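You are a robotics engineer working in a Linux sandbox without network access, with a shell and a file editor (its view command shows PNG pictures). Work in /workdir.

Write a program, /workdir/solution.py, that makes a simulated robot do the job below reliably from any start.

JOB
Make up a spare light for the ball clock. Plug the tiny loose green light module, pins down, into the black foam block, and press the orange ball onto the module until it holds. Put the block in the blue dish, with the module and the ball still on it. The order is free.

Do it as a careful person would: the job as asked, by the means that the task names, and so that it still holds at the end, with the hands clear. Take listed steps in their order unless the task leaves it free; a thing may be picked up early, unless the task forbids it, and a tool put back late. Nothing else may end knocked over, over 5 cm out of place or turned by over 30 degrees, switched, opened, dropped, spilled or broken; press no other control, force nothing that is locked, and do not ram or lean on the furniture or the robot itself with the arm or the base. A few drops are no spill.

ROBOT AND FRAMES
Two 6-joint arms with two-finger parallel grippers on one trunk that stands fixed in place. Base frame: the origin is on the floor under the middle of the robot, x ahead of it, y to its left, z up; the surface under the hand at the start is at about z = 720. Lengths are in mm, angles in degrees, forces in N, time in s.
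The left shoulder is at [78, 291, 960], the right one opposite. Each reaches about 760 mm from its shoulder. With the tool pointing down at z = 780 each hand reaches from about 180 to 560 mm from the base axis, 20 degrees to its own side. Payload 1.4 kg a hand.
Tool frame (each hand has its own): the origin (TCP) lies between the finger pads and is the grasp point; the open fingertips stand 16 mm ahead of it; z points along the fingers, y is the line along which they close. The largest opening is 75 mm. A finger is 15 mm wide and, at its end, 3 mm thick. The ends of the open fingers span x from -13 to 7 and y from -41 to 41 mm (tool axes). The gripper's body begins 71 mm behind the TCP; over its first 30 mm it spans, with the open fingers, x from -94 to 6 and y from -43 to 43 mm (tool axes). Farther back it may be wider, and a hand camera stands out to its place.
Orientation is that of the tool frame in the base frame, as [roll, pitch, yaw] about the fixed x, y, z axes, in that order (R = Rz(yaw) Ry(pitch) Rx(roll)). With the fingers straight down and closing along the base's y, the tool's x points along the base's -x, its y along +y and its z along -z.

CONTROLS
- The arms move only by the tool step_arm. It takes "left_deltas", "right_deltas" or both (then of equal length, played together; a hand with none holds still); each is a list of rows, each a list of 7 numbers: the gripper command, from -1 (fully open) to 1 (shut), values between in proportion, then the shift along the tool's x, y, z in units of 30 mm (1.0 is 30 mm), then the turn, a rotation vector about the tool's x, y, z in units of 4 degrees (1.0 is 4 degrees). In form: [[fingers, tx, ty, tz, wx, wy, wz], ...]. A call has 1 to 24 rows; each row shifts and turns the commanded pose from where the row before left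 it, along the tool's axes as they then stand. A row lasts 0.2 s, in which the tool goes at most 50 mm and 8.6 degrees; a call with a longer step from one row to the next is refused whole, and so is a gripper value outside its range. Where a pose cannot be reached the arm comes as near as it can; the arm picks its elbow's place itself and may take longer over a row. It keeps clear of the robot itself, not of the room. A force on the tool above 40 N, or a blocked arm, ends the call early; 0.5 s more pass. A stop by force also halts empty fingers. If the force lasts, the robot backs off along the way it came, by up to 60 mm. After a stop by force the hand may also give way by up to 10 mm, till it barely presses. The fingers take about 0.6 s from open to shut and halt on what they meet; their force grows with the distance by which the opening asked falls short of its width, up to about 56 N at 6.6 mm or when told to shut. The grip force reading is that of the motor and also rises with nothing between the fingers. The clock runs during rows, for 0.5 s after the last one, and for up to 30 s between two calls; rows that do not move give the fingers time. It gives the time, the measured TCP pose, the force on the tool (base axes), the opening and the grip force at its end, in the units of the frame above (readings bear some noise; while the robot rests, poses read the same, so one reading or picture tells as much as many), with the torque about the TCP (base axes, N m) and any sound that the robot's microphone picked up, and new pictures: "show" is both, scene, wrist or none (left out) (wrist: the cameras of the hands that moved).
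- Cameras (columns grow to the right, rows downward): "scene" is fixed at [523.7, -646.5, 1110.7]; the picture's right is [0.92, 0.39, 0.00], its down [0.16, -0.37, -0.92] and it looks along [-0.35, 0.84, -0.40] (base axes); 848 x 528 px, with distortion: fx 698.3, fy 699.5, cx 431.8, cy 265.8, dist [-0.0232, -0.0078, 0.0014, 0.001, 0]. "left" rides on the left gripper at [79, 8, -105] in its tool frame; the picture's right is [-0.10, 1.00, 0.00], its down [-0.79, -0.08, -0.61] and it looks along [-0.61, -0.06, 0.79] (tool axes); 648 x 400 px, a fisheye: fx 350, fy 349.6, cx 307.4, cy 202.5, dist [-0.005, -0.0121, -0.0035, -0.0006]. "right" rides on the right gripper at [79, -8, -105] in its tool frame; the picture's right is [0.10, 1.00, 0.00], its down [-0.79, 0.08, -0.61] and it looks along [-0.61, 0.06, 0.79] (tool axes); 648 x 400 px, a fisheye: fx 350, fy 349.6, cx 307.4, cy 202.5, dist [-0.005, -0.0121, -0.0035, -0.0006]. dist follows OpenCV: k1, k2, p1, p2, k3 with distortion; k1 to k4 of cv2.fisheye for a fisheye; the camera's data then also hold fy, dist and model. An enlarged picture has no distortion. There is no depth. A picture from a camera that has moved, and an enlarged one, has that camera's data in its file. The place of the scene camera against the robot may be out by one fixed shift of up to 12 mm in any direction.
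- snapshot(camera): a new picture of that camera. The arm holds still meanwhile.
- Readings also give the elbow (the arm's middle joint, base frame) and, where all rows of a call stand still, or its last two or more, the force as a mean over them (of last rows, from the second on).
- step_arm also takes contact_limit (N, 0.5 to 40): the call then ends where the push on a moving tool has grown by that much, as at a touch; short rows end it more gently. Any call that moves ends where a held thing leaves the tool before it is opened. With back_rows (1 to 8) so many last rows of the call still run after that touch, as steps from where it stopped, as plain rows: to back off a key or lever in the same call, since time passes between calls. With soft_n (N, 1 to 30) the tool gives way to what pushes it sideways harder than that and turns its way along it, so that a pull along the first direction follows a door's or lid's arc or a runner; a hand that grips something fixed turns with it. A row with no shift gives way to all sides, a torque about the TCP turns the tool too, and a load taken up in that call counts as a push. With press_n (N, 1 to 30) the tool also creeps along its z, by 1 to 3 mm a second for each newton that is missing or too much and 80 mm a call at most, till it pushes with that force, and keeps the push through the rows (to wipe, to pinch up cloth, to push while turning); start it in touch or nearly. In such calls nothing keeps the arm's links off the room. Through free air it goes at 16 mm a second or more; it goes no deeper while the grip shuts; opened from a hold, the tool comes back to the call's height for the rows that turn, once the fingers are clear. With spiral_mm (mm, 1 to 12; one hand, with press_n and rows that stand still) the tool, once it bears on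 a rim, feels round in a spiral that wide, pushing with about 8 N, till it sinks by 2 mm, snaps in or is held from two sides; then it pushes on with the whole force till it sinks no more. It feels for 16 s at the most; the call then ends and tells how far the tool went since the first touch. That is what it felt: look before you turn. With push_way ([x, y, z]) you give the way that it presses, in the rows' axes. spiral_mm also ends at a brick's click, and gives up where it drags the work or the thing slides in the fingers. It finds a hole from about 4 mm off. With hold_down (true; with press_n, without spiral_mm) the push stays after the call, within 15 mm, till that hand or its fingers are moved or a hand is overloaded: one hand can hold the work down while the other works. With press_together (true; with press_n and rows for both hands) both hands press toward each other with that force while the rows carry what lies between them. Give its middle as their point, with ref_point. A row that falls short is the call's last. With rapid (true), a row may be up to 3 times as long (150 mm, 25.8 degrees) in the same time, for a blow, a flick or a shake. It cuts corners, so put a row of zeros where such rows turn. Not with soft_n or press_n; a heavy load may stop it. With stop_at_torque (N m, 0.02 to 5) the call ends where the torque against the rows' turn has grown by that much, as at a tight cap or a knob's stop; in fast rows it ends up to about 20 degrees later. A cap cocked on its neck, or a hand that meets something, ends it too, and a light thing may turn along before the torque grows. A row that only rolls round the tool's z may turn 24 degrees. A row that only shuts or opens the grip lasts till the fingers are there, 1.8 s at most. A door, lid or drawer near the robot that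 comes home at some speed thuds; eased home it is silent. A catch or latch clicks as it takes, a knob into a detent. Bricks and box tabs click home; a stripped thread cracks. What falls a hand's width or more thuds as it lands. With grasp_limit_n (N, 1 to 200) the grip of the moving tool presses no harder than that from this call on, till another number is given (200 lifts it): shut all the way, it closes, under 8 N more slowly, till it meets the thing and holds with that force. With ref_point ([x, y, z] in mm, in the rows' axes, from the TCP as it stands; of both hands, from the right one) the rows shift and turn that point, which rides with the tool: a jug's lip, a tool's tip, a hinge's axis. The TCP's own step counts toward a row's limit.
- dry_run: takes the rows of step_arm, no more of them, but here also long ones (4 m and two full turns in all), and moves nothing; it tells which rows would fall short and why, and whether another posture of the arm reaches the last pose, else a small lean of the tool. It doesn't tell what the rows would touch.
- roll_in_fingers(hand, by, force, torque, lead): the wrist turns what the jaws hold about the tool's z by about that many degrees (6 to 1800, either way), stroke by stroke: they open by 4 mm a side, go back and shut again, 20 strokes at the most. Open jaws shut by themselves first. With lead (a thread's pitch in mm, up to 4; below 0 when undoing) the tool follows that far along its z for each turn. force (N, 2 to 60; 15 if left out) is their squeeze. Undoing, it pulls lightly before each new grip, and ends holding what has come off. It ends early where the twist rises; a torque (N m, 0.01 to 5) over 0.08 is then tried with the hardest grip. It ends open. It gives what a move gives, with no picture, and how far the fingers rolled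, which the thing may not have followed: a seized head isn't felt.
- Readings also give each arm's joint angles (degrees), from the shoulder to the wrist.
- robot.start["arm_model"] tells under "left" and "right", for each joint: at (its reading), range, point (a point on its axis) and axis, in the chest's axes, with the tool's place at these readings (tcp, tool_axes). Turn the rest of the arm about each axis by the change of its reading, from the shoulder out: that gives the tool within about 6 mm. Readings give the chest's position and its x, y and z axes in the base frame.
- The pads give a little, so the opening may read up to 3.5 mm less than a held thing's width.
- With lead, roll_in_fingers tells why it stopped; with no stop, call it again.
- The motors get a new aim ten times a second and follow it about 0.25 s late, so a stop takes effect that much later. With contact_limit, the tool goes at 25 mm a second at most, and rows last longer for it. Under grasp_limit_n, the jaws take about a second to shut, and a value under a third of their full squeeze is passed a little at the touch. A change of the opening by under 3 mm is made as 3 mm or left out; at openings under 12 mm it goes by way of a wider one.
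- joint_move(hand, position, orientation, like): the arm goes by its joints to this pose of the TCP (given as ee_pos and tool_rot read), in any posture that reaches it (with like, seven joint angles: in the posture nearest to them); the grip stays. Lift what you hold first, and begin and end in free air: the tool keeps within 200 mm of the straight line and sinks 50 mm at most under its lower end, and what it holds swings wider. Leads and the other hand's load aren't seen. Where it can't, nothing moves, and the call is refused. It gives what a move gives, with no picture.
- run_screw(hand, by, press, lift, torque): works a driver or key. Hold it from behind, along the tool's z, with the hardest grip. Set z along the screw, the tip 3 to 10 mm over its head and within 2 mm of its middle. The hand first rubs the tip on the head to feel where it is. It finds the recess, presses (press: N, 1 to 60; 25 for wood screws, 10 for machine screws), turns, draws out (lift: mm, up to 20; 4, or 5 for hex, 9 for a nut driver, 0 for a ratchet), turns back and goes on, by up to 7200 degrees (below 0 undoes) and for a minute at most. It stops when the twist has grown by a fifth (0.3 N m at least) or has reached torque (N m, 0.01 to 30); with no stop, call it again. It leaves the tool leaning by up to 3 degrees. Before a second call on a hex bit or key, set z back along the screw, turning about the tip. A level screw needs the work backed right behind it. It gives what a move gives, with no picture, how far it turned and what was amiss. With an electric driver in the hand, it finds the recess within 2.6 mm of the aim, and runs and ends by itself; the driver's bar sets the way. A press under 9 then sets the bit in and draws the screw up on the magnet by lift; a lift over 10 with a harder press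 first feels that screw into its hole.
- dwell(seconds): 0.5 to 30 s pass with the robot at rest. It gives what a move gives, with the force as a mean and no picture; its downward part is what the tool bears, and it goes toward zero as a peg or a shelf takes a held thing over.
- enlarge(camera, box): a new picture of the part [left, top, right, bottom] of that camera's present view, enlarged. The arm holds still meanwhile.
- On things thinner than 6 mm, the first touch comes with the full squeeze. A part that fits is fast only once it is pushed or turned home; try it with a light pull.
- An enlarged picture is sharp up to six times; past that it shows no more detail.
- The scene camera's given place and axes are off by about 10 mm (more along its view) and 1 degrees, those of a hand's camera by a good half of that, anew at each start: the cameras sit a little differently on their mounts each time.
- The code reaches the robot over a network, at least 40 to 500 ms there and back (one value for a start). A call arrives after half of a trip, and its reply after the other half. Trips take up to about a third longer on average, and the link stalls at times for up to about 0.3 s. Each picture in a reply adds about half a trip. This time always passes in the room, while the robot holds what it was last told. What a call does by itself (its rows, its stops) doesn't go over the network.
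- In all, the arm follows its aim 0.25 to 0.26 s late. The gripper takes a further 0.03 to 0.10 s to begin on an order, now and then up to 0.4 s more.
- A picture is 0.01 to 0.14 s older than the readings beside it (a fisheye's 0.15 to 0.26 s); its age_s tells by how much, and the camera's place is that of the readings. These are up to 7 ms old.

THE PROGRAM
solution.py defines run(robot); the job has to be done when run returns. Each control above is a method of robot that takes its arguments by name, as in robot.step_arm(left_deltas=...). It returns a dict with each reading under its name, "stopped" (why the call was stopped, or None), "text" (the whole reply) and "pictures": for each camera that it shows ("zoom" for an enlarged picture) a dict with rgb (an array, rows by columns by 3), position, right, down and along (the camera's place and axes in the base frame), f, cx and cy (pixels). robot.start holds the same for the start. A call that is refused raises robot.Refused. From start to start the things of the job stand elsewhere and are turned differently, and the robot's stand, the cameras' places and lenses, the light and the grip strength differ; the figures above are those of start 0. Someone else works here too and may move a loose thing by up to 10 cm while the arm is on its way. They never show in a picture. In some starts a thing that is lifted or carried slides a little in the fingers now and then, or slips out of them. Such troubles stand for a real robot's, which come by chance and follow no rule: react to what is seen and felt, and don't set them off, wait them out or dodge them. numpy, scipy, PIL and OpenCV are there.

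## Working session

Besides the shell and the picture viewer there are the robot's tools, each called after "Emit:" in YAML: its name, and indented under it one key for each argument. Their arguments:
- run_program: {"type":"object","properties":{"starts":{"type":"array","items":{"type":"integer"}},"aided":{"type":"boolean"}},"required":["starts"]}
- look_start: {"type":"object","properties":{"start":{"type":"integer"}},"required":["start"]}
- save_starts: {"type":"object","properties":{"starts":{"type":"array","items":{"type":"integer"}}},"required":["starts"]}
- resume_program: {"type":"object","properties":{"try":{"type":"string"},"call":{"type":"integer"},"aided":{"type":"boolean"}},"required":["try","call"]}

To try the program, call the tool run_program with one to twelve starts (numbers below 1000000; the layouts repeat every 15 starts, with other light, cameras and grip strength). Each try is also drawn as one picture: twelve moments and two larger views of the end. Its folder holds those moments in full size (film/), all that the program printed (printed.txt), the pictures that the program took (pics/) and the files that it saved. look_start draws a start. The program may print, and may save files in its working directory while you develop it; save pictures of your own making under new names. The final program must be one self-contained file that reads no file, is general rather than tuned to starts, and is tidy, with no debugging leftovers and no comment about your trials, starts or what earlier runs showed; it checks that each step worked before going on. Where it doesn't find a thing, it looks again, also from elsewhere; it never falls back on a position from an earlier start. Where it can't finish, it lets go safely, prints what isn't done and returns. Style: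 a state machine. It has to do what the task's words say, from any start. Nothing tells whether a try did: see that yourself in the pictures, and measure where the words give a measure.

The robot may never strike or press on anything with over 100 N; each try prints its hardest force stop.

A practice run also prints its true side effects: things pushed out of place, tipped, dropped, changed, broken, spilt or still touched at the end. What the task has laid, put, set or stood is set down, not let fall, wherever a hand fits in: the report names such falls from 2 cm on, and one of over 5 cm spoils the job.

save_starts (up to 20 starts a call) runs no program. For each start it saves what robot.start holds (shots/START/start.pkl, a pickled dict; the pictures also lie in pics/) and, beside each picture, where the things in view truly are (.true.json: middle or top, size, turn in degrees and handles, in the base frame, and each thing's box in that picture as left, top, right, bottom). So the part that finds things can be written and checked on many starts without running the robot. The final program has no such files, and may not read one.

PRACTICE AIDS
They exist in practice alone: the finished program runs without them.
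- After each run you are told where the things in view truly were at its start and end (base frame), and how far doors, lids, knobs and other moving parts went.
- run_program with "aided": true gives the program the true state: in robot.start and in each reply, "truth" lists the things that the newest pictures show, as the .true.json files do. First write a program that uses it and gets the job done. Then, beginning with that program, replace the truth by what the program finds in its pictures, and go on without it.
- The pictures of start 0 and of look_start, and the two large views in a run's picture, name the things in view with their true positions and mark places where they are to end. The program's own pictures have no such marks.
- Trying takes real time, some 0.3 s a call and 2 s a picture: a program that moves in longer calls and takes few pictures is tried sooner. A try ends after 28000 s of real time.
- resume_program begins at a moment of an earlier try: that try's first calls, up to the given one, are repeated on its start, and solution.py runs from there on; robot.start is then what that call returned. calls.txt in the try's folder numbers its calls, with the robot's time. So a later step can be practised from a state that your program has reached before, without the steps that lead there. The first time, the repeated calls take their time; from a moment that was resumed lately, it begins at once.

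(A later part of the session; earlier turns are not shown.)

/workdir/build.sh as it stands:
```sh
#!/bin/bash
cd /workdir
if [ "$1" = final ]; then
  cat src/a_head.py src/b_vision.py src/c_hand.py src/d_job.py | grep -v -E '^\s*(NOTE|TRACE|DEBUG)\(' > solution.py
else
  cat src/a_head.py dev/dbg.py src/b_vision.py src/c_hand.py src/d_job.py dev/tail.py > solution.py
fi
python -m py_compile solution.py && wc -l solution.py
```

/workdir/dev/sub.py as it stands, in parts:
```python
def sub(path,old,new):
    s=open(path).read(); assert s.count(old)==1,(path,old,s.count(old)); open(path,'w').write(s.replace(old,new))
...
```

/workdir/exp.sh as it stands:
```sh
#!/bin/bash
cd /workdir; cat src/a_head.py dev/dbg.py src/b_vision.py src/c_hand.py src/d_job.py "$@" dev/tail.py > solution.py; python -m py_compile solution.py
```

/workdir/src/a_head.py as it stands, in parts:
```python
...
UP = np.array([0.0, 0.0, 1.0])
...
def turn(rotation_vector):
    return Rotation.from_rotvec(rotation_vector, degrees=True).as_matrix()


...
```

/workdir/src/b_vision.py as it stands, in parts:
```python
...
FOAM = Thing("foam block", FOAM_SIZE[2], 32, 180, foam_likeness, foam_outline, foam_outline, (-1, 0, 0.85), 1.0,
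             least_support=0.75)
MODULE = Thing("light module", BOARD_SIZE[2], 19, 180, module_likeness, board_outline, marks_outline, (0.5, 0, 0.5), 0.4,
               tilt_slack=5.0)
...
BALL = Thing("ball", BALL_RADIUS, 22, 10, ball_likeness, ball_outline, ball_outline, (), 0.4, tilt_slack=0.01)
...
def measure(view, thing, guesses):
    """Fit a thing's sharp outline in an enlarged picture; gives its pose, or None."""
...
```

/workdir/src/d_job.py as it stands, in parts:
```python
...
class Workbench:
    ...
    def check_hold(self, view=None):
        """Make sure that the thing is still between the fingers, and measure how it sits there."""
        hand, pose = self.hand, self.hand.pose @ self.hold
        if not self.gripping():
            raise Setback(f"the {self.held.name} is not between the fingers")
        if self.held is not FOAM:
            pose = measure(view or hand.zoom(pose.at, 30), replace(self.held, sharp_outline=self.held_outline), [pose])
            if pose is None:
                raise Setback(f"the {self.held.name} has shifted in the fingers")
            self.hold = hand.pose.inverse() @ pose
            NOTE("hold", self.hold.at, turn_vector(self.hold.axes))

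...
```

```bash
cd /workdir && sed -n 260,560p src/d_job.py; cat dev/e17.py; cat dev/dbg.py dev/tail.py
```

```text
        for thing in (*loose, DISH):
            cost += 4 * np.maximum(thing.radius + 70 - apart(spots, self.places[thing].at), 0)
        NOTE("spot", at, cost[0], spots[cost.argmin()], cost.min())
        return spots[cost.argmin()] if cost.min() < cost[0] - 35 else None

    def free_lane(self):
        """A pose on the bench before a shoulder that points across the arm, with the most room for a slanting hand."""
        side = 1 if self.hands[0].distance(self.places[BOARD].at) < EASY_REACH + 100 else -1
        lanes = [Pose([370, side * y, self.places[BOARD].at[2]], turn(-side * 90 * UP)) for y in (160, 220, 280)]
        return max(lanes, key=lambda lane: min(off_track(self.places[thing].at, lane([-140, 0, 0]), lane([60, 0, 0]))
                                               - thing.radius - self.summit(thing) for thing in (FOAM, BALL, DISH)))

    # ---- joining

    def seat(self, foam):
        """Where the held part's origin is when it is home on the block."""
        return foam.at + (MODULE.height + BALL.height * (self.held is BALL)) * UP

    def gap_to(self, foam):
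        return self.hand.pose(self.hold.at) - self.seat(foam)

    def over_seat(self, shift):
        """The tool's pose that has the held part so far from its seat."""
        point = self.seat(self.places[FOAM]) + shift
        if self.held is BALL:
            return self.carrying_to(point)
        return Pose(point, turn(self.hand.heading_for(self.places[FOAM], 180) * UP)) @ self.hold.inverse()

    def foam_under_hand(self, guess, least_support):
        """Measure the held part and the foam block below it in one picture; gives the block's pose, or None."""
        view = self.hand.zoom((guess.at + self.hand.pose(self.hold.at)) / 2, 44)
        self.check_hold(view)
        foam = replace(FOAM, tilt_slack=0.4, least_support=least_support)
        return measure(self.past_load(view), foam, [Pose(guess.at, turn(guess.yaw * UP))])

    def compare(self):
        """Measure how far the held part is from its seat."""
        foam = self.foam_under_hand(self.places[FOAM], 0.65)
        if foam is None:
            raise Setback("the foam block is no longer under the hand")
        self.remember(FOAM, foam)
        NOTE("gap", self.gap_to(foam) @ turn(self.hand.facing(foam.at) * UP))
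        return self.gap_to(foam)

    def lifts_foam(self):
        """Raise the held part, and see whether the block comes up with it."""
        hand, rest = self.hand, self.places[FOAM]
        risen = min(self.gap_to(rest)[2], hand.pose.at[2] - self.pickup.at[2], PULL_HEIGHT)
        hand.nudge(hand.pose.moved((PULL_HEIGHT - risen) * UP))
        foam = self.foam_under_hand(rest.moved(self.gap_to(rest)), 0.45)
        NOTE("pull", foam and self.gap_to(foam))
        if foam and self.held is MODULE:
            self.skew = (hand.pose @ self.hold).yaw - foam.yaw
        return foam is not None and length(self.gap_to(foam) * [0.5, 0.5, 1]) < PULL_HEIGHT / 2

    def push_module_home(self, gap, push):
        self.hand.push_along([self.hand.pose] * 5, 1.5 * push)

    def work_ball_home(self, gap, push):
        """The hole fits the lamp's collar closely: dip its overhanging side beside the collar, draw that
        against the collar while twisting, and set the ball upright over it."""
        tool = self.carrying_to(self.hand.pose(self.hold.at))
        hole, over = tool(self.hold.at) - BALL_RADIUS * UP, unit(gap * [1, 1, 0])
        self.hand.push_along([tool.turned(turn(dip * np.cross(UP, over)) @ turn(twist * UP), hole).moved(-5 * over)
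                              for dip, twist in WIGGLE], push)


# ---------------------------------------------------------------- state machine

class State(Enum):
    SURVEY = auto()
    LAY_OUT = auto()
    TURN_OVER = auto()
    FETCH_FOAM = auto()
    PICK_PART = auto()
    BRING_PART = auto()
    PRESS_PART = auto()
    PULL_PART = auto()
    GRIP_HIGHER = auto()
    LEAVE_PART = auto()
    PICK_LIGHT = auto()
    PUT_IN_DISH = auto()
    CHECK = auto()
    RECOVER = auto()
    PUT_BACK = auto()
    DONE = auto()


class Job(Workbench):
    """Each state is the method of its name; it checks its own work and gives the next state.

    The module, and after it the ball, goes through the states from PICK_PART to LEAVE_PART."""

    def __init__(self, robot):
        super().__init__(robot)
        self.setbacks = 0
        self.patience = 0       # when it is used up, the part is put back, where it rights itself, and taken anew
        self.push = FIRST_PUSH
        self.trim = np.zeros(3)
        self.may_fetch = True

    def survey(self):
        missing = self.landmarks()
        for lookout in np.roll(LOOKOUTS, -(self.setbacks // 2), axis=0):
            for hand in sorted(self.hands, key=lambda hand: hand is not self.hand):
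                hand.park(lookout)
                if not hand.calibrated:
                    hand.calibrate()
            missing = self.locate(missing)
            if not missing and all(hand.calibrated for hand in self.hands):
                break
        if missing == [MODULE] and not self.locate([BOARD]):
            return State.LAY_OUT
        if missing:
            raise Setback(f"the {missing[0].name} is nowhere in sight")
        if BALL in self.stack:
            return State.PICK_LIGHT
        return State.FETCH_FOAM if self.may_fetch and self.work_spot() is not None else State.PICK_PART

    def lay_out(self):
        """Lay a module that leans, or lies on its back, in the open. On its back, it stays with its far end raised."""
        lane = self.free_lane()
        self.places[MODULE] = self.places[BOARD]
        self.pick(BOARD, lane.at)
        rise = np.degrees(np.arcsin(self.hold.axes[0, 2]))
        lying = lane @ Pose([0, 0, 0], pointing(0, 16 - rise)) @ Pose(-self.hold.at)
        self.carry(lane.at)
        self.hand.move(lying.moved(CLEARANCE * UP), 70)
        self.set_down(lying)
        self.places[BOARD] = lane
        return State.TURN_OVER if self.locate([MODULE], lane.at) else State.SURVEY

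    def turn_over(self):
        """Take it with the fingers pointing back, swing them ahead until it stands on end, and draw it over that."""
        self.pick(BOARD, self.places[BOARD].at, slant=-30)
        hand, at, across = self.hand, self.places[BOARD].at, self.hand.pose.axes[:, 1]
        standing = hand.pose.turned(turn(-85 * across), at).moved((BOARD_SIZE[0] / 2 - BOARD.height) * UP)
        hand.nudge(hand.pose.moved(PULL_HEIGHT * UP))
        hand.move(standing.moved(PULL_HEIGHT * UP), 70)
        self.touch_down(standing)
        hand.shut(2)
        hand.push_along([hand.pose.moved(way * np.cross(UP, across)) for way in range(0, 16, 3)], 2)
        self.let_go()
        if self.locate([MODULE], at):
            raise Setback("the light module is still on its back")
        return State.SURVEY

    def fetch_foam(self):
        spot = self.work_spot()
        self.pick(FOAM, spot)
        self.carry(spot)
        self.set_down(self.carrying_to(np.append(spot[:2], self.places[FOAM].at[2])))
        self.may_fetch = False
        return State.SURVEY

    def pick_part(self):
        self.may_fetch = True
        self.pick(PARTS[len(self.stack)], self.places[FOAM].at)
        self.patience = PATIENCE
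        return State.BRING_PART

    def bring_part(self):
        if apart(self.hand.pose.at, self.places[FOAM].at) < 55 and self.lifts_foam():
            return State.LEAVE_PART
        self.bring_to(FOAM)
        self.hand.move(self.over_seat(22 * UP), 70)
        self.hand.settle(self.over_seat(14 * UP), 3, 4)
        self.compare()
        if self.held is BALL:
            self.hand.shut(40)
        self.trim = np.zeros(3)
        return State.PRESS_PART

    def press_part(self):
        hover, play, push_home = (11, 2.2, self.work_ball_home) if self.held is BALL else (7, 1.5, self.push_module_home)
        for _ in range(3):
            self.hand.settle(self.over_seat(hover * UP), 1.5, 2)
            if length(self.compare()[:2]) < 2.5:
                break
        self.hand.nudge(self.over_seat(self.trim), 0.8)
        gap = self.compare()
        self.trim = np.clip(self.trim - 0.3 * gap * [1, 1, 0], -2, 2)
        self.patience -= 1
        if length(gap[:2]) < play:
            self.patience -= 3
            push_home(gap, self.push)
            self.push = min(self.push + 1, MOST_PUSH)
        return State.PULL_PART

    def pull_part(self):
        if self.lifts_foam():
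            return State.LEAVE_PART
        if self.patience <= 0:
            raise Setback(f"the {self.held.name} does not go home")
        deep = self.held is MODULE and -self.hold.inverse()(FINGER)[:, 2].min() > DEEP_HOLD
        return State.GRIP_HIGHER if deep else State.PRESS_PART

    def grip_higher(self):
        """Fingertips that reach as far down as the pins keep the module off the foam: rest it there and take it anew."""
        hand = self.hand
        hand.nudge(self.over_seat(0), 0.5)
        module = hand.pose @ self.hold
        hand.open_to(hand.opening + 8)
        hand.settle(hand.pose.moved(1.2 * UP), 2.5, 0.5)
        hand.shut(GRASPS[MODULE].force)
        self.hold = hand.pose.inverse() @ module
        self.check_hold()
        return State.PRESS_PART

    def leave_part(self):
        self.stack.append(self.held)
        self.push = FIRST_PUSH
        self.remember(FOAM, self.places[FOAM])
        self.set_down(self.over_seat(0))
        return State.SURVEY

    def pick_light(self):
        self.pick(BALL, self.places[DISH].at)
        self.hand.shut(20)
        return State.PUT_IN_DISH

    def put_in_dish(self):
        self.bring_to(DISH)
        dish = self.close_look(DISH, [self.places[DISH]], self.hand)
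        if dish is None:
            raise Setback("the dish is no longer under the hand")
        self.places[DISH] = dish
        self.set_down(self.carrying_to(self.ball_in_dish()))
        return State.CHECK

    def check(self):
        """The ball's place tells whether it still sits on the other parts, and they on the dish's floor."""
        self.remember(BALL, Pose(self.ball_in_dish()))
        for thing in DISH, BALL:
            if self.sight(thing) > 100:
                raise Setback(f"the {thing.name} cannot be made out")
        offset = self.places[BALL].at - self.ball_in_dish()
        NOTE("check", offset)
        if offset[2] < -6:
            self.stack.pop()
            raise Setback("the ball has come off")
        if length(offset[:2]) > 28 or offset[2] > 9:
            raise Setback("the block does not lie flat in the dish")
        self.hand.park(LOOKOUTS[0])
        return State.DONE

    def recover(self):
        """A part that is still in hand gets another try before it is put back."""
        self.hand.stand(10)
        self.patience -= 3
        again = self.patience > 0 and self.gripping() and self.held in PARTS[len(self.stack):]
        return State.BRING_PART if again else State.PUT_BACK

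    def put_back(self):
        """Set down what is still held where it came from, and get clear of the bench."""
        if self.gripping():
            self.carry(self.places[self.held].at)
            self.set_down(self.carrying_to(self.places[self.held].at))
        elif self.held or self.hand.pose.at[2] < BENCH_Z + 75:
            self.let_go()
        return State.SURVEY

    def give_up(self):
        with suppress(Setback, self.robot.Refused):
            self.put_back()
        with suppress(Setback, self.robot.Refused):
            if self.held:
                height = self.hand.pose(self.hold.at)[2] - self.places[self.held].at[2]
                self.set_down(self.hand.pose.moved(-height * UP))
        steps = ("the module is not plugged into the foam block", "the ball is not on the module", "the block is not in the dish")
        print("Not done: " + "; ".join(steps[len(self.stack) - 1:]) + ".")

    def run(self):
        state = State.SURVEY
        while state is not State.DONE:
            try:
                NOTE("STATE", state.name)
                state = getattr(self, state.name.lower())()
            except (Setback, self.robot.Refused) as trouble:
                print(f"{state.name}: {trouble}")
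                self.setbacks += 1
                if self.setbacks > MOST_SETBACKS:
                    return self.give_up()
                state = State.RECOVER
        print("The spare light stands in the dish.")


def run(robot):
    Job(robot).run()
def run(robot):
    J=Job(robot); g=np.random.default_rng(int(abs(robot.start['left_ee_pos'][0])*10))
    def truth():
        for cam in ('scene','left','right'):
            for o in robot.snapshot(camera=cam).get('truth') or []:
                if o['name'].startswith('light module from'): return '%d,%d/%d'%(*o['centre'][:2],o.get('tilt'))
        return 'gone/0'
    def go(log,stop):
        s=State.SURVEY; J.setbacks=0; J.may_fetch=True
        while s not in stop and J.setbacks<4:
            try:
                NOTE('STATE',s.name); o=s; s=getattr(J,s.name.lower())()
            except (Setback,robot.Refused) as e:
                log.append('!'+str(e)[-28:]); J.setbacks+=1; s=State.RECOVER
            if o in (State.LAY_OUT,State.TURN_OVER): log.append(o.name[:4]+' '+truth())
        if log: print(*log)
    go([],[State.PICK_PART]); n=0
    for k in range(14):
        log=[]
        try:
            NOTE('STATE SPOIL')
            J.pick(MODULE,J.places[FOAM].at); h=J.hand; sd=np.sign(h.shoulder[1])
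            p=J.places[FOAM].at+[g.uniform(-30,30),g.uniform(0,70),0]; J.carry(p); p[2]=722+g.uniform(88,100)
            h.move(Pose(p,pointing(h.facing(p)-sd*45,20))); h.move(Pose(p,pointing(h.facing(p)-sd*70,g.uniform(76,85))))
            J.held=None; h.open_to(38); h.park(LOOKOUTS[0])
        except (Setback,robot.Refused) as e:
            log.append('spoil: '+str(e)[-25:])
            with suppress(Setback): J.put_back()
        t=truth()
        if int(t.split('/')[1])>8: log.append(t); n+=1
        go(log,[State.PICK_PART])
        if J.setbacks>=4 or n>=6: break
np.set_printoptions(precision=1,suppress=True,linewidth=200)
_N=[0]; _F=[]; _T={}; _O=open('trace.txt','w',buffering=1)
def NOTE(*a): print(*a,file=_O)
def DEBUG(v,th,outline,pose,sup):
    im=cv2.cvtColor((255*(v.rgb/255.)**.7).astype('u1'),cv2.COLOR_RGB2BGR)
    uv=v.project(pose(outline(pose.inverse()(v.pose.at))).mean(1))
    for p,s in zip(uv,v.shows(uv)):
        if np.abs(p).max()<5000: cv2.circle(im,(int(p[0]*16),int(p[1]*16)),28,(255,0,255) if s else (0,255,255),-1,cv2.LINE_AA,4)
    _N[0]+=1; _F.append((cv2.imencode('.png',v.rgb)[1],v.pose.at,v.pose.axes,v.focal,v.middle,cv2.imencode('.png',v.clear.astype('u1'))[1],th.name,pose.at,pose.axes,sup)); cv2.imwrite(f'fit_{_N[0]:03d}.jpg',im)
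    NOTE(f'   fit{_N[0]} {th.name} sup {sup:.2f} at {pose.at} yaw {pose.yaw:.1f} tilt {pose.tilt:.1f}')
def TRUE(r):
    for o in r.get('truth') or []:
        if o['centre'][0]<690 and o['name'] in ('black foam block','light module from the foam block','ping pong ball','blue dish'):
            s=(o['centre'],o.get('yaw'),o.get('tilt'))
            if _T.get(o['name'])!=s: NOTE('      TRUE',o['name'][:12],*s,o.get('foot_top_z'))
            _T[o['name']]=s
def TRACE(h,rows,options):
    r=h.reply
    extra={k:v for k,v in r.items() if not k.startswith(('left_','right_','chest','truth','pict','text','time','stopped')) and 'joints allow' not in k}
    NOTE(f" {h.name[0]} t{r['time']} n{len(list(rows.values())[0])} at{h.pose.at} lead{h.command.at-h.pose.at} rot{turn_vector(h.command.axes@h.read_pose.axes.T)@turn(h.facing(h.pose.at)*UP)} Fz{h.reading('wrist_force')[2]} w{h.opening} g{h.reading('gripper_force')}",options or '',r['stopped'] or '',extra or '')
    TRUE(r)
_run=run
def run(robot):
    for s in ('left','right','scene'):
        if s not in robot.start['pictures']: robot.start['pictures'][s]=robot.snapshot(camera=s)['pictures'][s]
    TRUE(robot.start)
    try: _run(robot)
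    finally:
        import pickle; pickle.dump(_F,open('fits.pkl','wb'))
```

```bash
cd /workdir && cat dev/sub.py && python - <<'E'
exec(open('dev/sub.py').read())
sub(d,"turn(-side * 90 * UP)) for y in (160, 220, 280)]","turn(-side * 65 * UP)) for y in (160, 220, 280)]")
sub(d,"        if self.held is not FOAM:\n            pose = measure(view or","        if self.held in (MODULE, BALL):\n            pose = measure(view or")
E
./exp.sh dev/e17.py; cat dev/to.sh dev/tr.sh; ls runs | tail -30
```

```text
def sub(path,old,new):
    s=open(path).read(); assert s.count(old)==1,(path,old,s.count(old)); open(path,'w').write(s.replace(old,new))
a,b,c,d='src/a_head.py','src/b_vision.py','src/c_hand.py','src/d_job.py'
#!/bin/bash
# usage: to.sh run n  : nth TURN_OVER block
awk -v n=$2 '/^STATE/{on=0} /^STATE '${3:-TURN_OVER}'/{k++; if(k==n) on=1} on' /workdir/runs/$1/trace.txt | grep -v locate | sed -E 's/ rot\[[^]]*\]//; s/lead\[[^]]*\]//; s/\.0\b//g; s/\[7[0-9]+, 7[0-9]+\]$//; s/ Fz[-0-9.]+//; s/TRUE //; s/upturned light module/up/; s/light module/mod/; s/; the comm.*//' | tr -s ' ' | cut -c1-100
#!/bin/bash
# usage: tr.sh run from to
sed -n "$2,$3p" /workdir/runs/$1/trace.txt | sed -E 's/ rot\[[^]]*\]//; s/lead\[[^]]*\]//; s/\.0\b//g; s/array//g; s/\[7[0-9]+, 7[0-9]+\]$//; s/ Fz[-0-9.]+//; s/TRUE //; s/light module/mod/; s/black foam b/foam/; s/foam block/foam/' | tr -s ' ' | cut -c1-${4:-110}
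057_start311
058_start5
059_start229
060_start5
061_start2
061_start5
061_start8
061_start9
062_start10
062_start2
062_start5
063_start10
063_start12
063_start2
063_start5
063_start8
063_start9
064_start10
064_start5
064_start8
065_start10
065_start11
065_start5
066_start10
066_start11
066_start5
067_start10
067_start5
067_start9
068_start10
```

Emit:
run_program:
  starts: [2,5,8,9,10,11]
  aided: true

```text
start 2: the program ran to its end; ended at 384 s after 487 calls; force stops 0; side effects: led spare tipped; picture: runs/069_start2/film.png
truly, at the start (base frame, mm): black foam block middle [430.0, 14.0, 724.0], turned 63.0 degrees; light module from the foam block middle [372.0, 194.0, 724.0], turned 170.0 degrees; blue dish middle [243.0, -95.0, 731.0], turned 16.0 degrees; tester contact slider middle [497.0, 228.0, 745.0], slid to -0.0 (shut 0.0, open 12.0); ping pong ball middle [480.0, -90.0, 740.0], turned -90.0 degrees; cell tester middle [515.0, 260.0, 733.0], turned -90.0 degrees; alkaline cell middle [468.0, 390.0, 729.0], turned -90.0 degrees; alkaline cell middle [488.0, 390.0, 729.0], turned -90.0 degrees; small cell tray middle [500.0, 390.0, 726.0], turned -90.0 degrees; rechargeable cell middle [508.0, 390.0, 729.0], turned -90.0 degrees; rechargeable cell middle [528.0, 390.0, 729.0], turned -90.0 degrees; green carrier board middle [545.0, -405.0, 757.0], turned -86.0 degrees; offcut tin middle [635.0, -295.0, 761.0], turned -84.0 degrees
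truly, at the end (base frame, mm): black foam block middle [398.0, 46.0, 724.0], turned 73.0 degrees; light module from the foam block middle [472.0, 39.0, 730.0], turned -3.0 degrees; blue dish middle [243.0, -95.0, 731.0], turned 16.0 degrees; tester contact slider middle [497.0, 228.0, 745.0], slid to -0.0 (shut 0.0, open 12.0); ping pong ball middle [480.0, -90.0, 740.0], turned -90.0 degrees; cell tester middle [515.0, 260.0, 733.0], turned -90.0 degrees; alkaline cell middle [468.0, 390.0, 729.0], turned -90.0 degrees; alkaline cell middle [488.0, 390.0, 729.0], turned -90.0 degrees; small cell tray middle [500.0, 390.0, 726.0], turned -90.0 degrees; rechargeable cell middle [508.0, 390.0, 729.0], turned -90.0 degrees; rechargeable cell middle [528.0, 390.0, 729.0], turned -90.0 degrees; green carrier board middle [545.0, -405.0, 757.0], turned -86.0 degrees; offcut tin middle [635.0, -295.0, 761.0], turned -84.0 degrees
truly, parts that move: tester contact slider slides from 0 (shut) to 12 (open) mm: -0 at the start, -0 to -0 on the way, -0 at the end; third right parts cabinet drawer slides from 0 (shut) to 125 (open) mm: 0 at the start, 0 to 0 on the way, 0 at the end; second right parts cabinet drawer slides from 0 (shut) to 125 (open) mm: 0 at the start, 0 to 0 on the way, 0 at the end; bottom right parts cabinet drawer slides from 0 (shut) to 125 (open) mm: 0 at the start, 0 to 0 on the way, 0 at the end; top right parts cabinet drawer slides from 0 (shut) to 125 (open) mm: 0 at the start, 0 to 0 on the way, 0 at the end
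spoil: e is now the measured one
472,39/90 !t module is nowhere in sight !t module is nowhere in sight !t module is nowhere in sight !t module is nowhere in sight

start 5: the program ran to its end; ended at 1016 s after 1069 calls; force stops 0; side effects: led spare tipped; picture: runs/069_start5/film.png
truly, at the start (base frame, mm): black foam block middle [508.0, 105.0, 724.0], turned 102.0 degrees; light module from the foam block middle [395.0, 76.0, 724.0], turned -48.0 degrees; blue dish middle [457.0, -146.0, 731.0], turned 121.0 degrees; alkaline cell middle [568.0, 440.0, 729.0], turned -90.0 degrees; sponge middle [600.0, 555.0, 736.0]; alkaline cell middle [588.0, 440.0, 729.0], turned -90.0 degrees; red flat cell tub middle [580.0, 655.0, 745.0], turned -90.0 degrees; small cell tray middle [600.0, 440.0, 726.0], turned -90.0 degrees; rechargeable cell middle [608.0, 440.0, 729.0], turned -90.0 degrees; rechargeable cell middle [628.0, 440.0, 729.0], turned -90.0 degrees; cell tester middle [615.0, 310.0, 733.0], turned -90.0 degrees; tester contact slider middle [597.0, 278.0, 745.0], slid to -0.0 (shut 0.0, open 12.0); ping pong ball middle [580.0, -40.0, 740.0], turned -90.0 degrees
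truly, at the end (base frame, mm): black foam block middle [351.0, 1.0, 724.0], turned 79.0 degrees; light module from the foam block middle [393.0, -15.0, 730.0], turned 152.0 degrees; blue dish middle [457.0, -146.0, 731.0], turned 121.0 degrees; tester contact slider middle [597.0, 278.0, 745.0], slid to -0.0 (shut 0.0, open 12.0); ping pong ball middle [580.0, -40.0, 740.0], turned -90.0 degrees; cell tester middle [615.0, 310.0, 733.0], turned -90.0 degrees
truly, parts that move: tester contact slider slides from 0 (shut) to 12 (open) mm: -0 at the start, -0 to -0 on the way, -0 at the end
388,54/180 LAY_ 370,281/161 TURN 356,297/0
389,41/150 LAY_ 373,282/150 TURN 357,296/0
448,-35/150 LAY_ 371,281/150 TURN 356,296/0
393,-15/90 !t module is nowhere in sight !t module is nowhere in sight !t module is nowhere in sight !t module is nowhere in sight

start 8: the program ran to its end; ended at 2516 s after 1955 calls; force stops 0; side effects: led spare tipped; picture: runs/069_start8/film.png
truly, at the start (base frame, mm): black foam block middle [455.0, 63.0, 724.0], turned -36.0 degrees; light module from the foam block middle [388.0, 216.0, 724.0], turned -98.0 degrees; blue dish middle [429.0, -92.0, 731.0], turned -97.0 degrees; ping pong ball middle [530.0, 10.0, 740.0], turned -90.0 degrees; green carrier board middle [595.0, -305.0, 757.0], turned -86.0 degrees; sleeve offcut middle [672.0, -190.0, 757.0], turned -98.0 degrees; offcut tin middle [685.0, -195.0, 761.0], turned -84.0 degrees; tester contact slider middle [547.0, 328.0, 745.0], slid to -0.0 (shut 0.0, open 12.0); soldering iron middle [690.0, -415.0, 787.0], turned 0.0 degrees; brass wool pot middle [715.0, -335.0, 763.0], turned -90.0 degrees; cell tester middle [565.0, 360.0, 733.0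], turned -90.0 degrees
truly, at the end (base frame, mm): black foam block middle [418.0, 84.0, 724.0], turned -40.0 degrees; light module from the foam block middle [363.0, 275.0, 735.0], turned 116.0 degrees; blue dish middle [429.0, -92.0, 731.0], turned -97.0 degrees; tester contact slider middle [547.0, 328.0, 745.0], slid to -0.0 (shut 0.0, open 12.0); ping pong ball middle [530.0, 10.0, 740.0], turned -90.0 degrees; green carrier board middle [595.0, -305.0, 757.0], turned -86.0 degrees; cell tester middle [565.0, 360.0, 733.0], turned -90.0 degrees; sleeve offcut middle [672.0, -190.0, 757.0], turned -98.0 degrees
truly, parts that move: tester contact slider slides from 0 (shut) to 12 (open) mm: -0 at the start, -0 to -0 on the way, -0 at the end
spoil: e is now the measured one
316,64/150 LAY_ 370,281/150 TURN 353,295/0
spoil: e is now the measured one
316,43/150 LAY_ 368,282/150 TURN 356,293/0
280,16/150 LAY_ 367,282/150 TURN 353,295/0
spoil: e is now the measured one
344,49/161 LAY_ 370,280/163 ! module is still on its back TURN 363,268/150 LAY_ 369,281/150 TURN 355,293/0
356,96/162 LAY_ 374,276/161 ! module is still on its back TURN 363,275/90 !t module is nowhere in sight !t module is nowhere in sight !t module is nowhere in sight

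start 9: the program ran to its end; ended at 592 s after 727 calls; force stops 0; side effects: led spare tipped; picture: runs/069_start9/film.png
truly, at the start (base frame, mm): black foam block middle [473.0, -2.0, 724.0], turned 37.0 degrees; light module from the foam block middle [336.0, 193.0, 724.0], turned -36.0 degrees; blue dish middle [372.0, -262.0, 731.0], turned 118.0 degrees; ping pong ball middle [530.0, -90.0, 740.0], turned -90.0 degrees; tester contact slider middle [547.0, 228.0, 745.0], slid to -0.0 (shut 0.0, open 12.0); cell tester middle [565.0, 260.0, 733.0], turned -90.0 degrees; green carrier board middle [595.0, -405.0, 757.0], turned -86.0 degrees; sleeve offcut middle [672.0, -290.0, 757.0], turned -98.0 degrees; offcut tin middle [685.0, -295.0, 761.0], turned -84.0 degrees; sleeve offcut middle [685.0, -295.0, 757.0], turned -84.0 degrees; alkaline cell middle [518.0, 390.0, 729.0], turned -90.0 degrees; bare copper lead middle [655.0, -380.0, 754.0], turned -70.0 degrees; sleeve offcut middle [698.0, -300.0, 757.0], turned -70.0 degrees; alkaline cell middle [538.0, 390.0, 729.0], turned -90.0 degrees; small cell tray middle [550.0, 390.0, 726.0], turned -90.0 degrees; rechargeable cell middle [558.0, 390.0, 729.0], turned -90.0 degrees
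truly, at the end (base frame, mm): black foam block middle [312.0, -72.0, 724.0], turned 27.0 degrees; light module from the foam block middle [301.0, 8.0, 730.0], turned -20.0 degrees; blue dish middle [372.0, -262.0, 731.0], turned 118.0 degrees; tester contact slider middle [547.0, 228.0, 745.0], slid to -0.0 (shut 0.0, open 12.0); ping pong ball middle [530.0, -90.0, 740.0], turned -90.0 degrees; cell tester middle [565.0, 260.0, 733.0], turned -90.0 degrees; alkaline cell middle [518.0, 390.0, 729.0], turned -90.0 degrees; alkaline cell middle [538.0, 390.0, 729.0], turned -90.0 degrees; small cell tray middle [550.0, 390.0, 726.0], turned -90.0 degrees; rechargeable cell middle [558.0, 390.0, 729.0], turned -90.0 degrees; green carrier board middle [595.0, -405.0, 757.0], turned -86.0 degrees; rechargeable cell middle [578.0, 390.0, 729.0], turned -90.0 degrees
truly, parts that move: tester contact slider slides from 0 (shut) to 12 (open) mm: -0 at the start, -0 to -0 on the way, -0 at the end; top right parts cabinet drawer slides from 0 (shut) to 125 (open) mm: 0 at the start, 0 to 0 on the way, 0 at the end; third right parts cabinet drawer slides from 0 (shut) to 125 (open) mm: 0 at the start, 0 to 0 on the way, 0 at the end; bottom right parts cabinet drawer slides from 0 (shut) to 125 (open) mm: 0 at the start, 0 to 0 on the way, 0 at the end
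391,-45/165 LAY_ 365,279/150 TURN 348,292/0
301,8/90 !t module is nowhere in sight !t module is nowhere in sight !t module is nowhere in sight !t module is nowhere in sight

start 10: the program ran to its end; ended at 468 s after 798 calls; force stops 0; side effects: led spare tipped; picture: runs/069_start10/film.png
truly, at the start (base frame, mm): black foam block middle [523.0, 127.0, 724.0], turned -55.0 degrees; light module from the foam block middle [389.0, 146.0, 724.0], turned -15.0 degrees; blue dish middle [362.0, 25.0, 731.0], turned 68.0 degrees; tester contact slider middle [597.0, 328.0, 745.0], slid to -0.0 (shut 0.0, open 12.0); ping pong ball middle [580.0, 10.0, 740.0], turned -90.0 degrees; cell tester middle [615.0, 360.0, 733.0], turned -90.0 degrees; alkaline cell middle [568.0, 490.0, 729.0], turned -90.0 degrees; alkaline cell middle [588.0, 490.0, 729.0], turned -90.0 degrees
truly, at the end (base frame, mm): black foam block middle [460.0, 110.0, 724.0], turned -60.0 degrees; light module from the foam block middle [386.0, 119.0, 730.0], turned -8.0 degrees; blue dish middle [362.0, 25.0, 731.0], turned 68.0 degrees; tester contact slider middle [597.0, 328.0, 745.0], slid to -0.0 (shut 0.0, open 12.0); ping pong ball middle [580.0, 10.0, 740.0], turned -90.0 degrees; green carrier board middle [645.0, -305.0, 757.0], turned -86.0 degrees; cell tester middle [615.0, 360.0, 733.0], turned -90.0 degrees
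truly, parts that move: tester contact slider slides from 0 (shut) to 12 (open) mm: -0 at the start, -0 to -0 on the way, -0 at the end
454,166/173 LAY_ 369,282/161 TURN 355,296/0
386,119/90 !light module is out of reach LAY_ 386,119/90 !light module is out of reach LAY_ 386,119/90 !t module is nowhere in sight !t module is nowhere in sight

start 11: the program ran to its end; ended at 644 s after 531 calls; force stops 0; side effects: led spare tipped; picture: runs/069_start11/film.png
truly, at the start (base frame, mm): black foam block middle [436.0, 113.0, 724.0], turned 2.0 degrees; light module from the foam block middle [337.0, 232.0, 724.0], turned -139.0 degrees; blue dish middle [374.0, -150.0, 731.0], turned 38.0 degrees; ping pong ball middle [480.0, 10.0, 740.0], turned -90.0 degrees; tester contact slider middle [497.0, 329.0, 745.0], slid to -0.0 (shut 0.0, open 12.0); cell tester middle [515.0, 360.0, 733.0], turned -90.0 degrees; green carrier board middle [545.0, -305.0, 757.0], turned -86.0 degrees; alkaline cell middle [468.0, 490.0, 729.0], turned -90.0 degrees; sleeve offcut middle [622.0, -190.0, 757.0], turned -98.0 degrees; alkaline cell middle [488.0, 490.0, 729.0], turned -90.0 degrees
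truly, at the end (base frame, mm): black foam block middle [436.0, 113.0, 724.0], turned 2.0 degrees; light module from the foam block middle [493.0, 145.0, 730.0], turned -5.0 degrees; blue dish middle [374.0, -150.0, 731.0], turned 38.0 degrees; tester contact slider middle [497.0, 329.0, 745.0], slid to -0.0 (shut 0.0, open 12.0); ping pong ball middle [480.0, 10.0, 740.0], turned -90.0 degrees; green carrier board middle [545.0, -305.0, 757.0], turned -86.0 degrees; cell tester middle [515.0, 360.0, 733.0], turned -90.0 degrees; bare copper lead middle [605.0, -280.0, 754.0], turned -70.0 degrees; sleeve offcut middle [622.0, -190.0, 757.0], turned -98.0 degrees; offcut tin middle [635.0, -195.0, 761.0], turned -84.0 degrees; sleeve offcut middle [635.0, -195.0, 757.0], turned -84.0 degrees; sleeve offcut middle [648.0, -200.0, 757.0], turned -70.0 degrees; alkaline cell middle [468.0, 490.0, 729.0], turned -90.0 degrees; alkaline cell middle [488.0, 490.0, 729.0], turned -90.0 degrees; soldering iron middle [641.0, -415.0, 787.0], turned 0.0 degrees; small cell tray middle [500.0, 490.0, 726.0], turned -90.0 degrees
truly, parts that move: tester contact slider slides from 0 (shut) to 12 (open) mm: -0 at the start, -0 to -0 on the way, -0 at the end; bottom right parts cabinet drawer slides from 0 (shut) to 125 (open) mm: 0 at the start, 0 to 0 on the way, 0 at the end; third right parts cabinet drawer slides from 0 (shut) to 125 (open) mm: 0 at the start, 0 to 0 on the way, 0 at the end; second right parts cabinet drawer slides from 0 (shut) to 125 (open) mm: 0 at the start, 0 to 0 on the way, 0 at the end; top right parts cabinet drawer slides from 0 (shut) to 125 (open) mm: 0 at the start, 0 to 0 on the way, 0 at the end
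445,39/150 LAY_ 372,285/150 TURN 361,288/0
493,145/90 !t module is nowhere in sight !t module is nowhere in sight !t module is nowhere in sight !t module is nowhere in sight
```

```bash
cd /workdir && for n in 3 4 6; do echo == $n; dev/to.sh 069_start8 $n | tail -32; done
```

```text
== 3
 l t1256.1 n2 at[368.8 275.7 738.6] w41.5 g0 
 l t1258 n2 at[368.9 275.7 738.6] w41.5 g0 
 l t1260 n2 at[368.8 275.7 738.5] w41.5 g0.6 
 l t1262 n2 at[368.8 275.7 738.5] w41.5 g0.2 
 l t1264 n2 at[368.8 275.7 738.4] w41.5 g0.1 
 l t1267.3 n5 at[367.7 275.7 738.3] w30.7 g11.2 {'grasp_limit_n': 10} 
 mod [366, 281, 724] 29 151 
 l t1270.4 n7 at[368.8 275.1 756.5] w30.7 g11.8 
 mod [366, 281, 742] 29 151 
 l t1275.3 n16 at[361.6 290.9 760.9] w30.7 g11.4 
 mod [368, 277, 758] 28 66 
 l t1277.8 n4 at[356.7 290.5 748.2] w30.7 g12.3 
 mod [363, 277, 745] 28 66 
 l t1280 n2 at[359.4 291.5 747.7] w30.7 g11.9 
 mod [366, 278, 745] 28 66 
 l t1282.2 n3 at[357.6 292.6 739.1] w30.7 g11.4 
 mod [364, 279, 736] 28 66 
 l t1284.1 n2 at[358.4 291.7 735.5] w30.7 g11.6 
 mod [365, 279, 733] 28 66 
 l t1286.2 n2 at[358.3 291.9 734.3] w30.7 g11.6 
 mod [365, 279, 731] 28 66 
 l t1288.1 n2 at[359.4 289.9 734. ] w30.7 g11.9 
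 mod [366, 278, 731] 28 65 
 l t1290.7 n5 at[359.8 289.9 734.1] w30.7 g5.8 {'grasp_limit_n': 2} 
 l t1293.5 n6 at[350.3 301.9 733.9] w30.7 g5 
 mod [358, 287, 731] 28 65 
 l t1295.8 n3 at[350.2 302.4 733.5] w48.7 g0 
 mod [353, 295, 725] 28 4 
 l t1299.5 n8 at[326.1 351.4 775.4] w48.7 g0.1 
 mod [353, 295, 724] 28 0 
 fit159 mod sup 0.67 at [348.8 297.3 718.6] yaw 26.9 tilt 2.6
found mod left [349.2 296.3 723.1]
== 4
 fit215 mod sup 1.00 at [369.6 278. 726.6] yaw 114.2 tilt 16.3
 l t1713.9 n4 at[371.1 271.4 740.2] w41.8 g0.1 
 l t1715.9 n2 at[370.5 272.9 738.5] w41.8 g0.2 
 l t1717.8 n2 at[370.5 272.9 738.4] w41.8 g0.1 
 l t1719.8 n2 at[370.5 272.9 738.4] w41.8 g0.3 
 l t1722 n2 at[370.5 272.9 738.4] w41.8 g0.7 
 l t1723.9 n2 at[370.6 273. 738.4] w41.8 g0 
 l t1728.2 n5 at[370.2 273.6 738.3] w19.1 g14.1 {'grasp_limit_n': 10} 
 mod [367, 279, 724] 117 161 
 l t1731 n6 at[370.9 272.7 754.1] w19.1 g13.9 
 mod [367, 279, 739] 117 161 
 l t1736.2 n16 at[362.6 286.7 758.8] w18.8 g8.2 
 mod [368, 272, 755] 137 96 
 l t1738.8 n4 at[359.6 287.4 746. ] w18.8 g7.8 
 mod [365, 273, 742] 141 95 
 l t1741 n3 at[363.8 287.5 747. ] w18.8 g7.8 
 mod [369, 274, 743] 138 96 
 l t1743.6 n5 at[362. 288.2 739.6] w18.8 g8.1 
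 mod [368, 274, 736] 138 95 
 l t1745.7 n2 at[362. 286.7 738.9] w18.8 g8.4 
 mod [368, 273, 736] 140 95 
 l t1747.7 n2 at[362.9 285.1 738.6] w18.6 g7.4 
 mod [369, 272, 736] 132 97 
 l t1750.2 n5 at[363.3 285.1 738.6] w18.8 g6 {'grasp_limit_n': 2} 
 mod [369, 272, 736] 131 97 
 l t1753 n6 at[355.7 296.5 738.7] w18.8 g6.5 
 mod [362, 282, 736] 130 97 
 l t1755.5 n3 at[354.6 297.1 737.3] w37.7 g0.1 
 mod [361, 265, 726] 90 152 
 l t1759.3 n8 at[330.8 348.2 776.3] w37.7 g0 
 mod [363, 268, 724] 95 150 
 fit216 mod sup 0.14 at [373.9 256.2 738. ] yaw 83.7 tilt 2.5
== 6
 fit282 mod sup 1.00 at [376.2 274.2 725.2] yaw 114.9 tilt 18.3
slant 0
 l t2250.8 n3 at[379.4 274.2 784.5] w37.7 g0 
 fit283 mod sup 1.00 at [376.1 273.9 724.9] yaw 115 tilt 18
 l t2254.9 n3 at[379. 274.2 784. ] w41.8 g0 
 l t2258.2 n8 at[380.5 262.4 747.9] w41.8 g0 
 fit284 mod sup 1.00 at [374.1 272.9 725.7] yaw 114 tilt 19.6
 l t2262.5 n4 at[375. 266.9 740. ] w41.8 g0 
 l t2264.4 n2 at[375.3 266.4 739.8] w41.8 g0 
 l t2266.5 n2 at[375.8 267.3 740.1] w41.8 g0.1 
 l t2268.7 n3 at[375.5 268.2 738.4] w41.8 g0.4 
 l t2270.8 n2 at[375.5 268.2 738.4] w41.8 g0.5 
 l t2272.8 n2 at[375.5 268.2 738.4] w41.8 g0.2 
 l t2274.7 n2 at[375.5 268.2 738.3] w41.8 g0 
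 l t2276.8 n2 at[375.5 268.3 738.3] w41.8 g0.4 
 l t2280.7 n5 at[373. 267.9 738. ] w19.7 g6.7 {'grasp_limit_n': 10} 
 mod [369, 276, 724] -63 173 
 l t2283.8 n7 at[372.9 267. 754.9] w19.7 g7.3 
 mod [369, 276, 740] -63 173 
 l t2288.6 n16 at[367.7 282.9 760.1] w19.7 g6.8 
 mod [374, 267, 750] 85 86 
 l t2291 n4 at[364.1 281.6 746.5] w19.7 g6.7 
 mod [371, 266, 736] 76 86 
 l t2293.2 n3 at[364.7 280.2 744.9] w19.7 g7.1 
 mod [371, 265, 736] 51 89 
 l t2295.7 n5 at[365. 280.1 744.9] w19.7 g5.9 {'grasp_limit_n': 2} 
 l t2298.5 n6 at[356.9 291.1 745.1] w19.7 g6.4 
 mod [364, 276, 736] 55 88 
 l t2300.9 n3 at[355.7 292.6 743.6] w37.7 g0 
 mod [363, 275, 735] 116 90 
 l t2304.6 n8 at[332.4 345. 783.5] w37.7 g0.1 
 fit285 mod sup 0.42 at [364.9 261. 714.7] yaw 112.8 tilt 1.6
```

```bash
cd /workdir && python - <<'E'
exec(open('dev/sub.py').read())
sub(d,'''"""Lay a module that leans, or lies on its back, in the open. On its back, it stays with its far end raised."""''',
 '''"""Lay a module that leans on something, or lies on its back, in the open, with its far side raised."""''')
sub(d,'''"""Take it with the fingers pointing back, swing them ahead until it stands on end, and draw it over that."""''',
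 '''"""Take the module with the fingers pointing back, swing them ahead, and tip it over its edge onto its pins."""''')
E
./build.sh final && grep -n -E "NOTE|TRACE|DEBUG|truth" solution.py; awk 'length>125' solution.py | wc -l; cp solution.py dev/final_v5.py; rm -rf src_v5; cp -r src src_v5
```

```text
1183 solution.py
2
```

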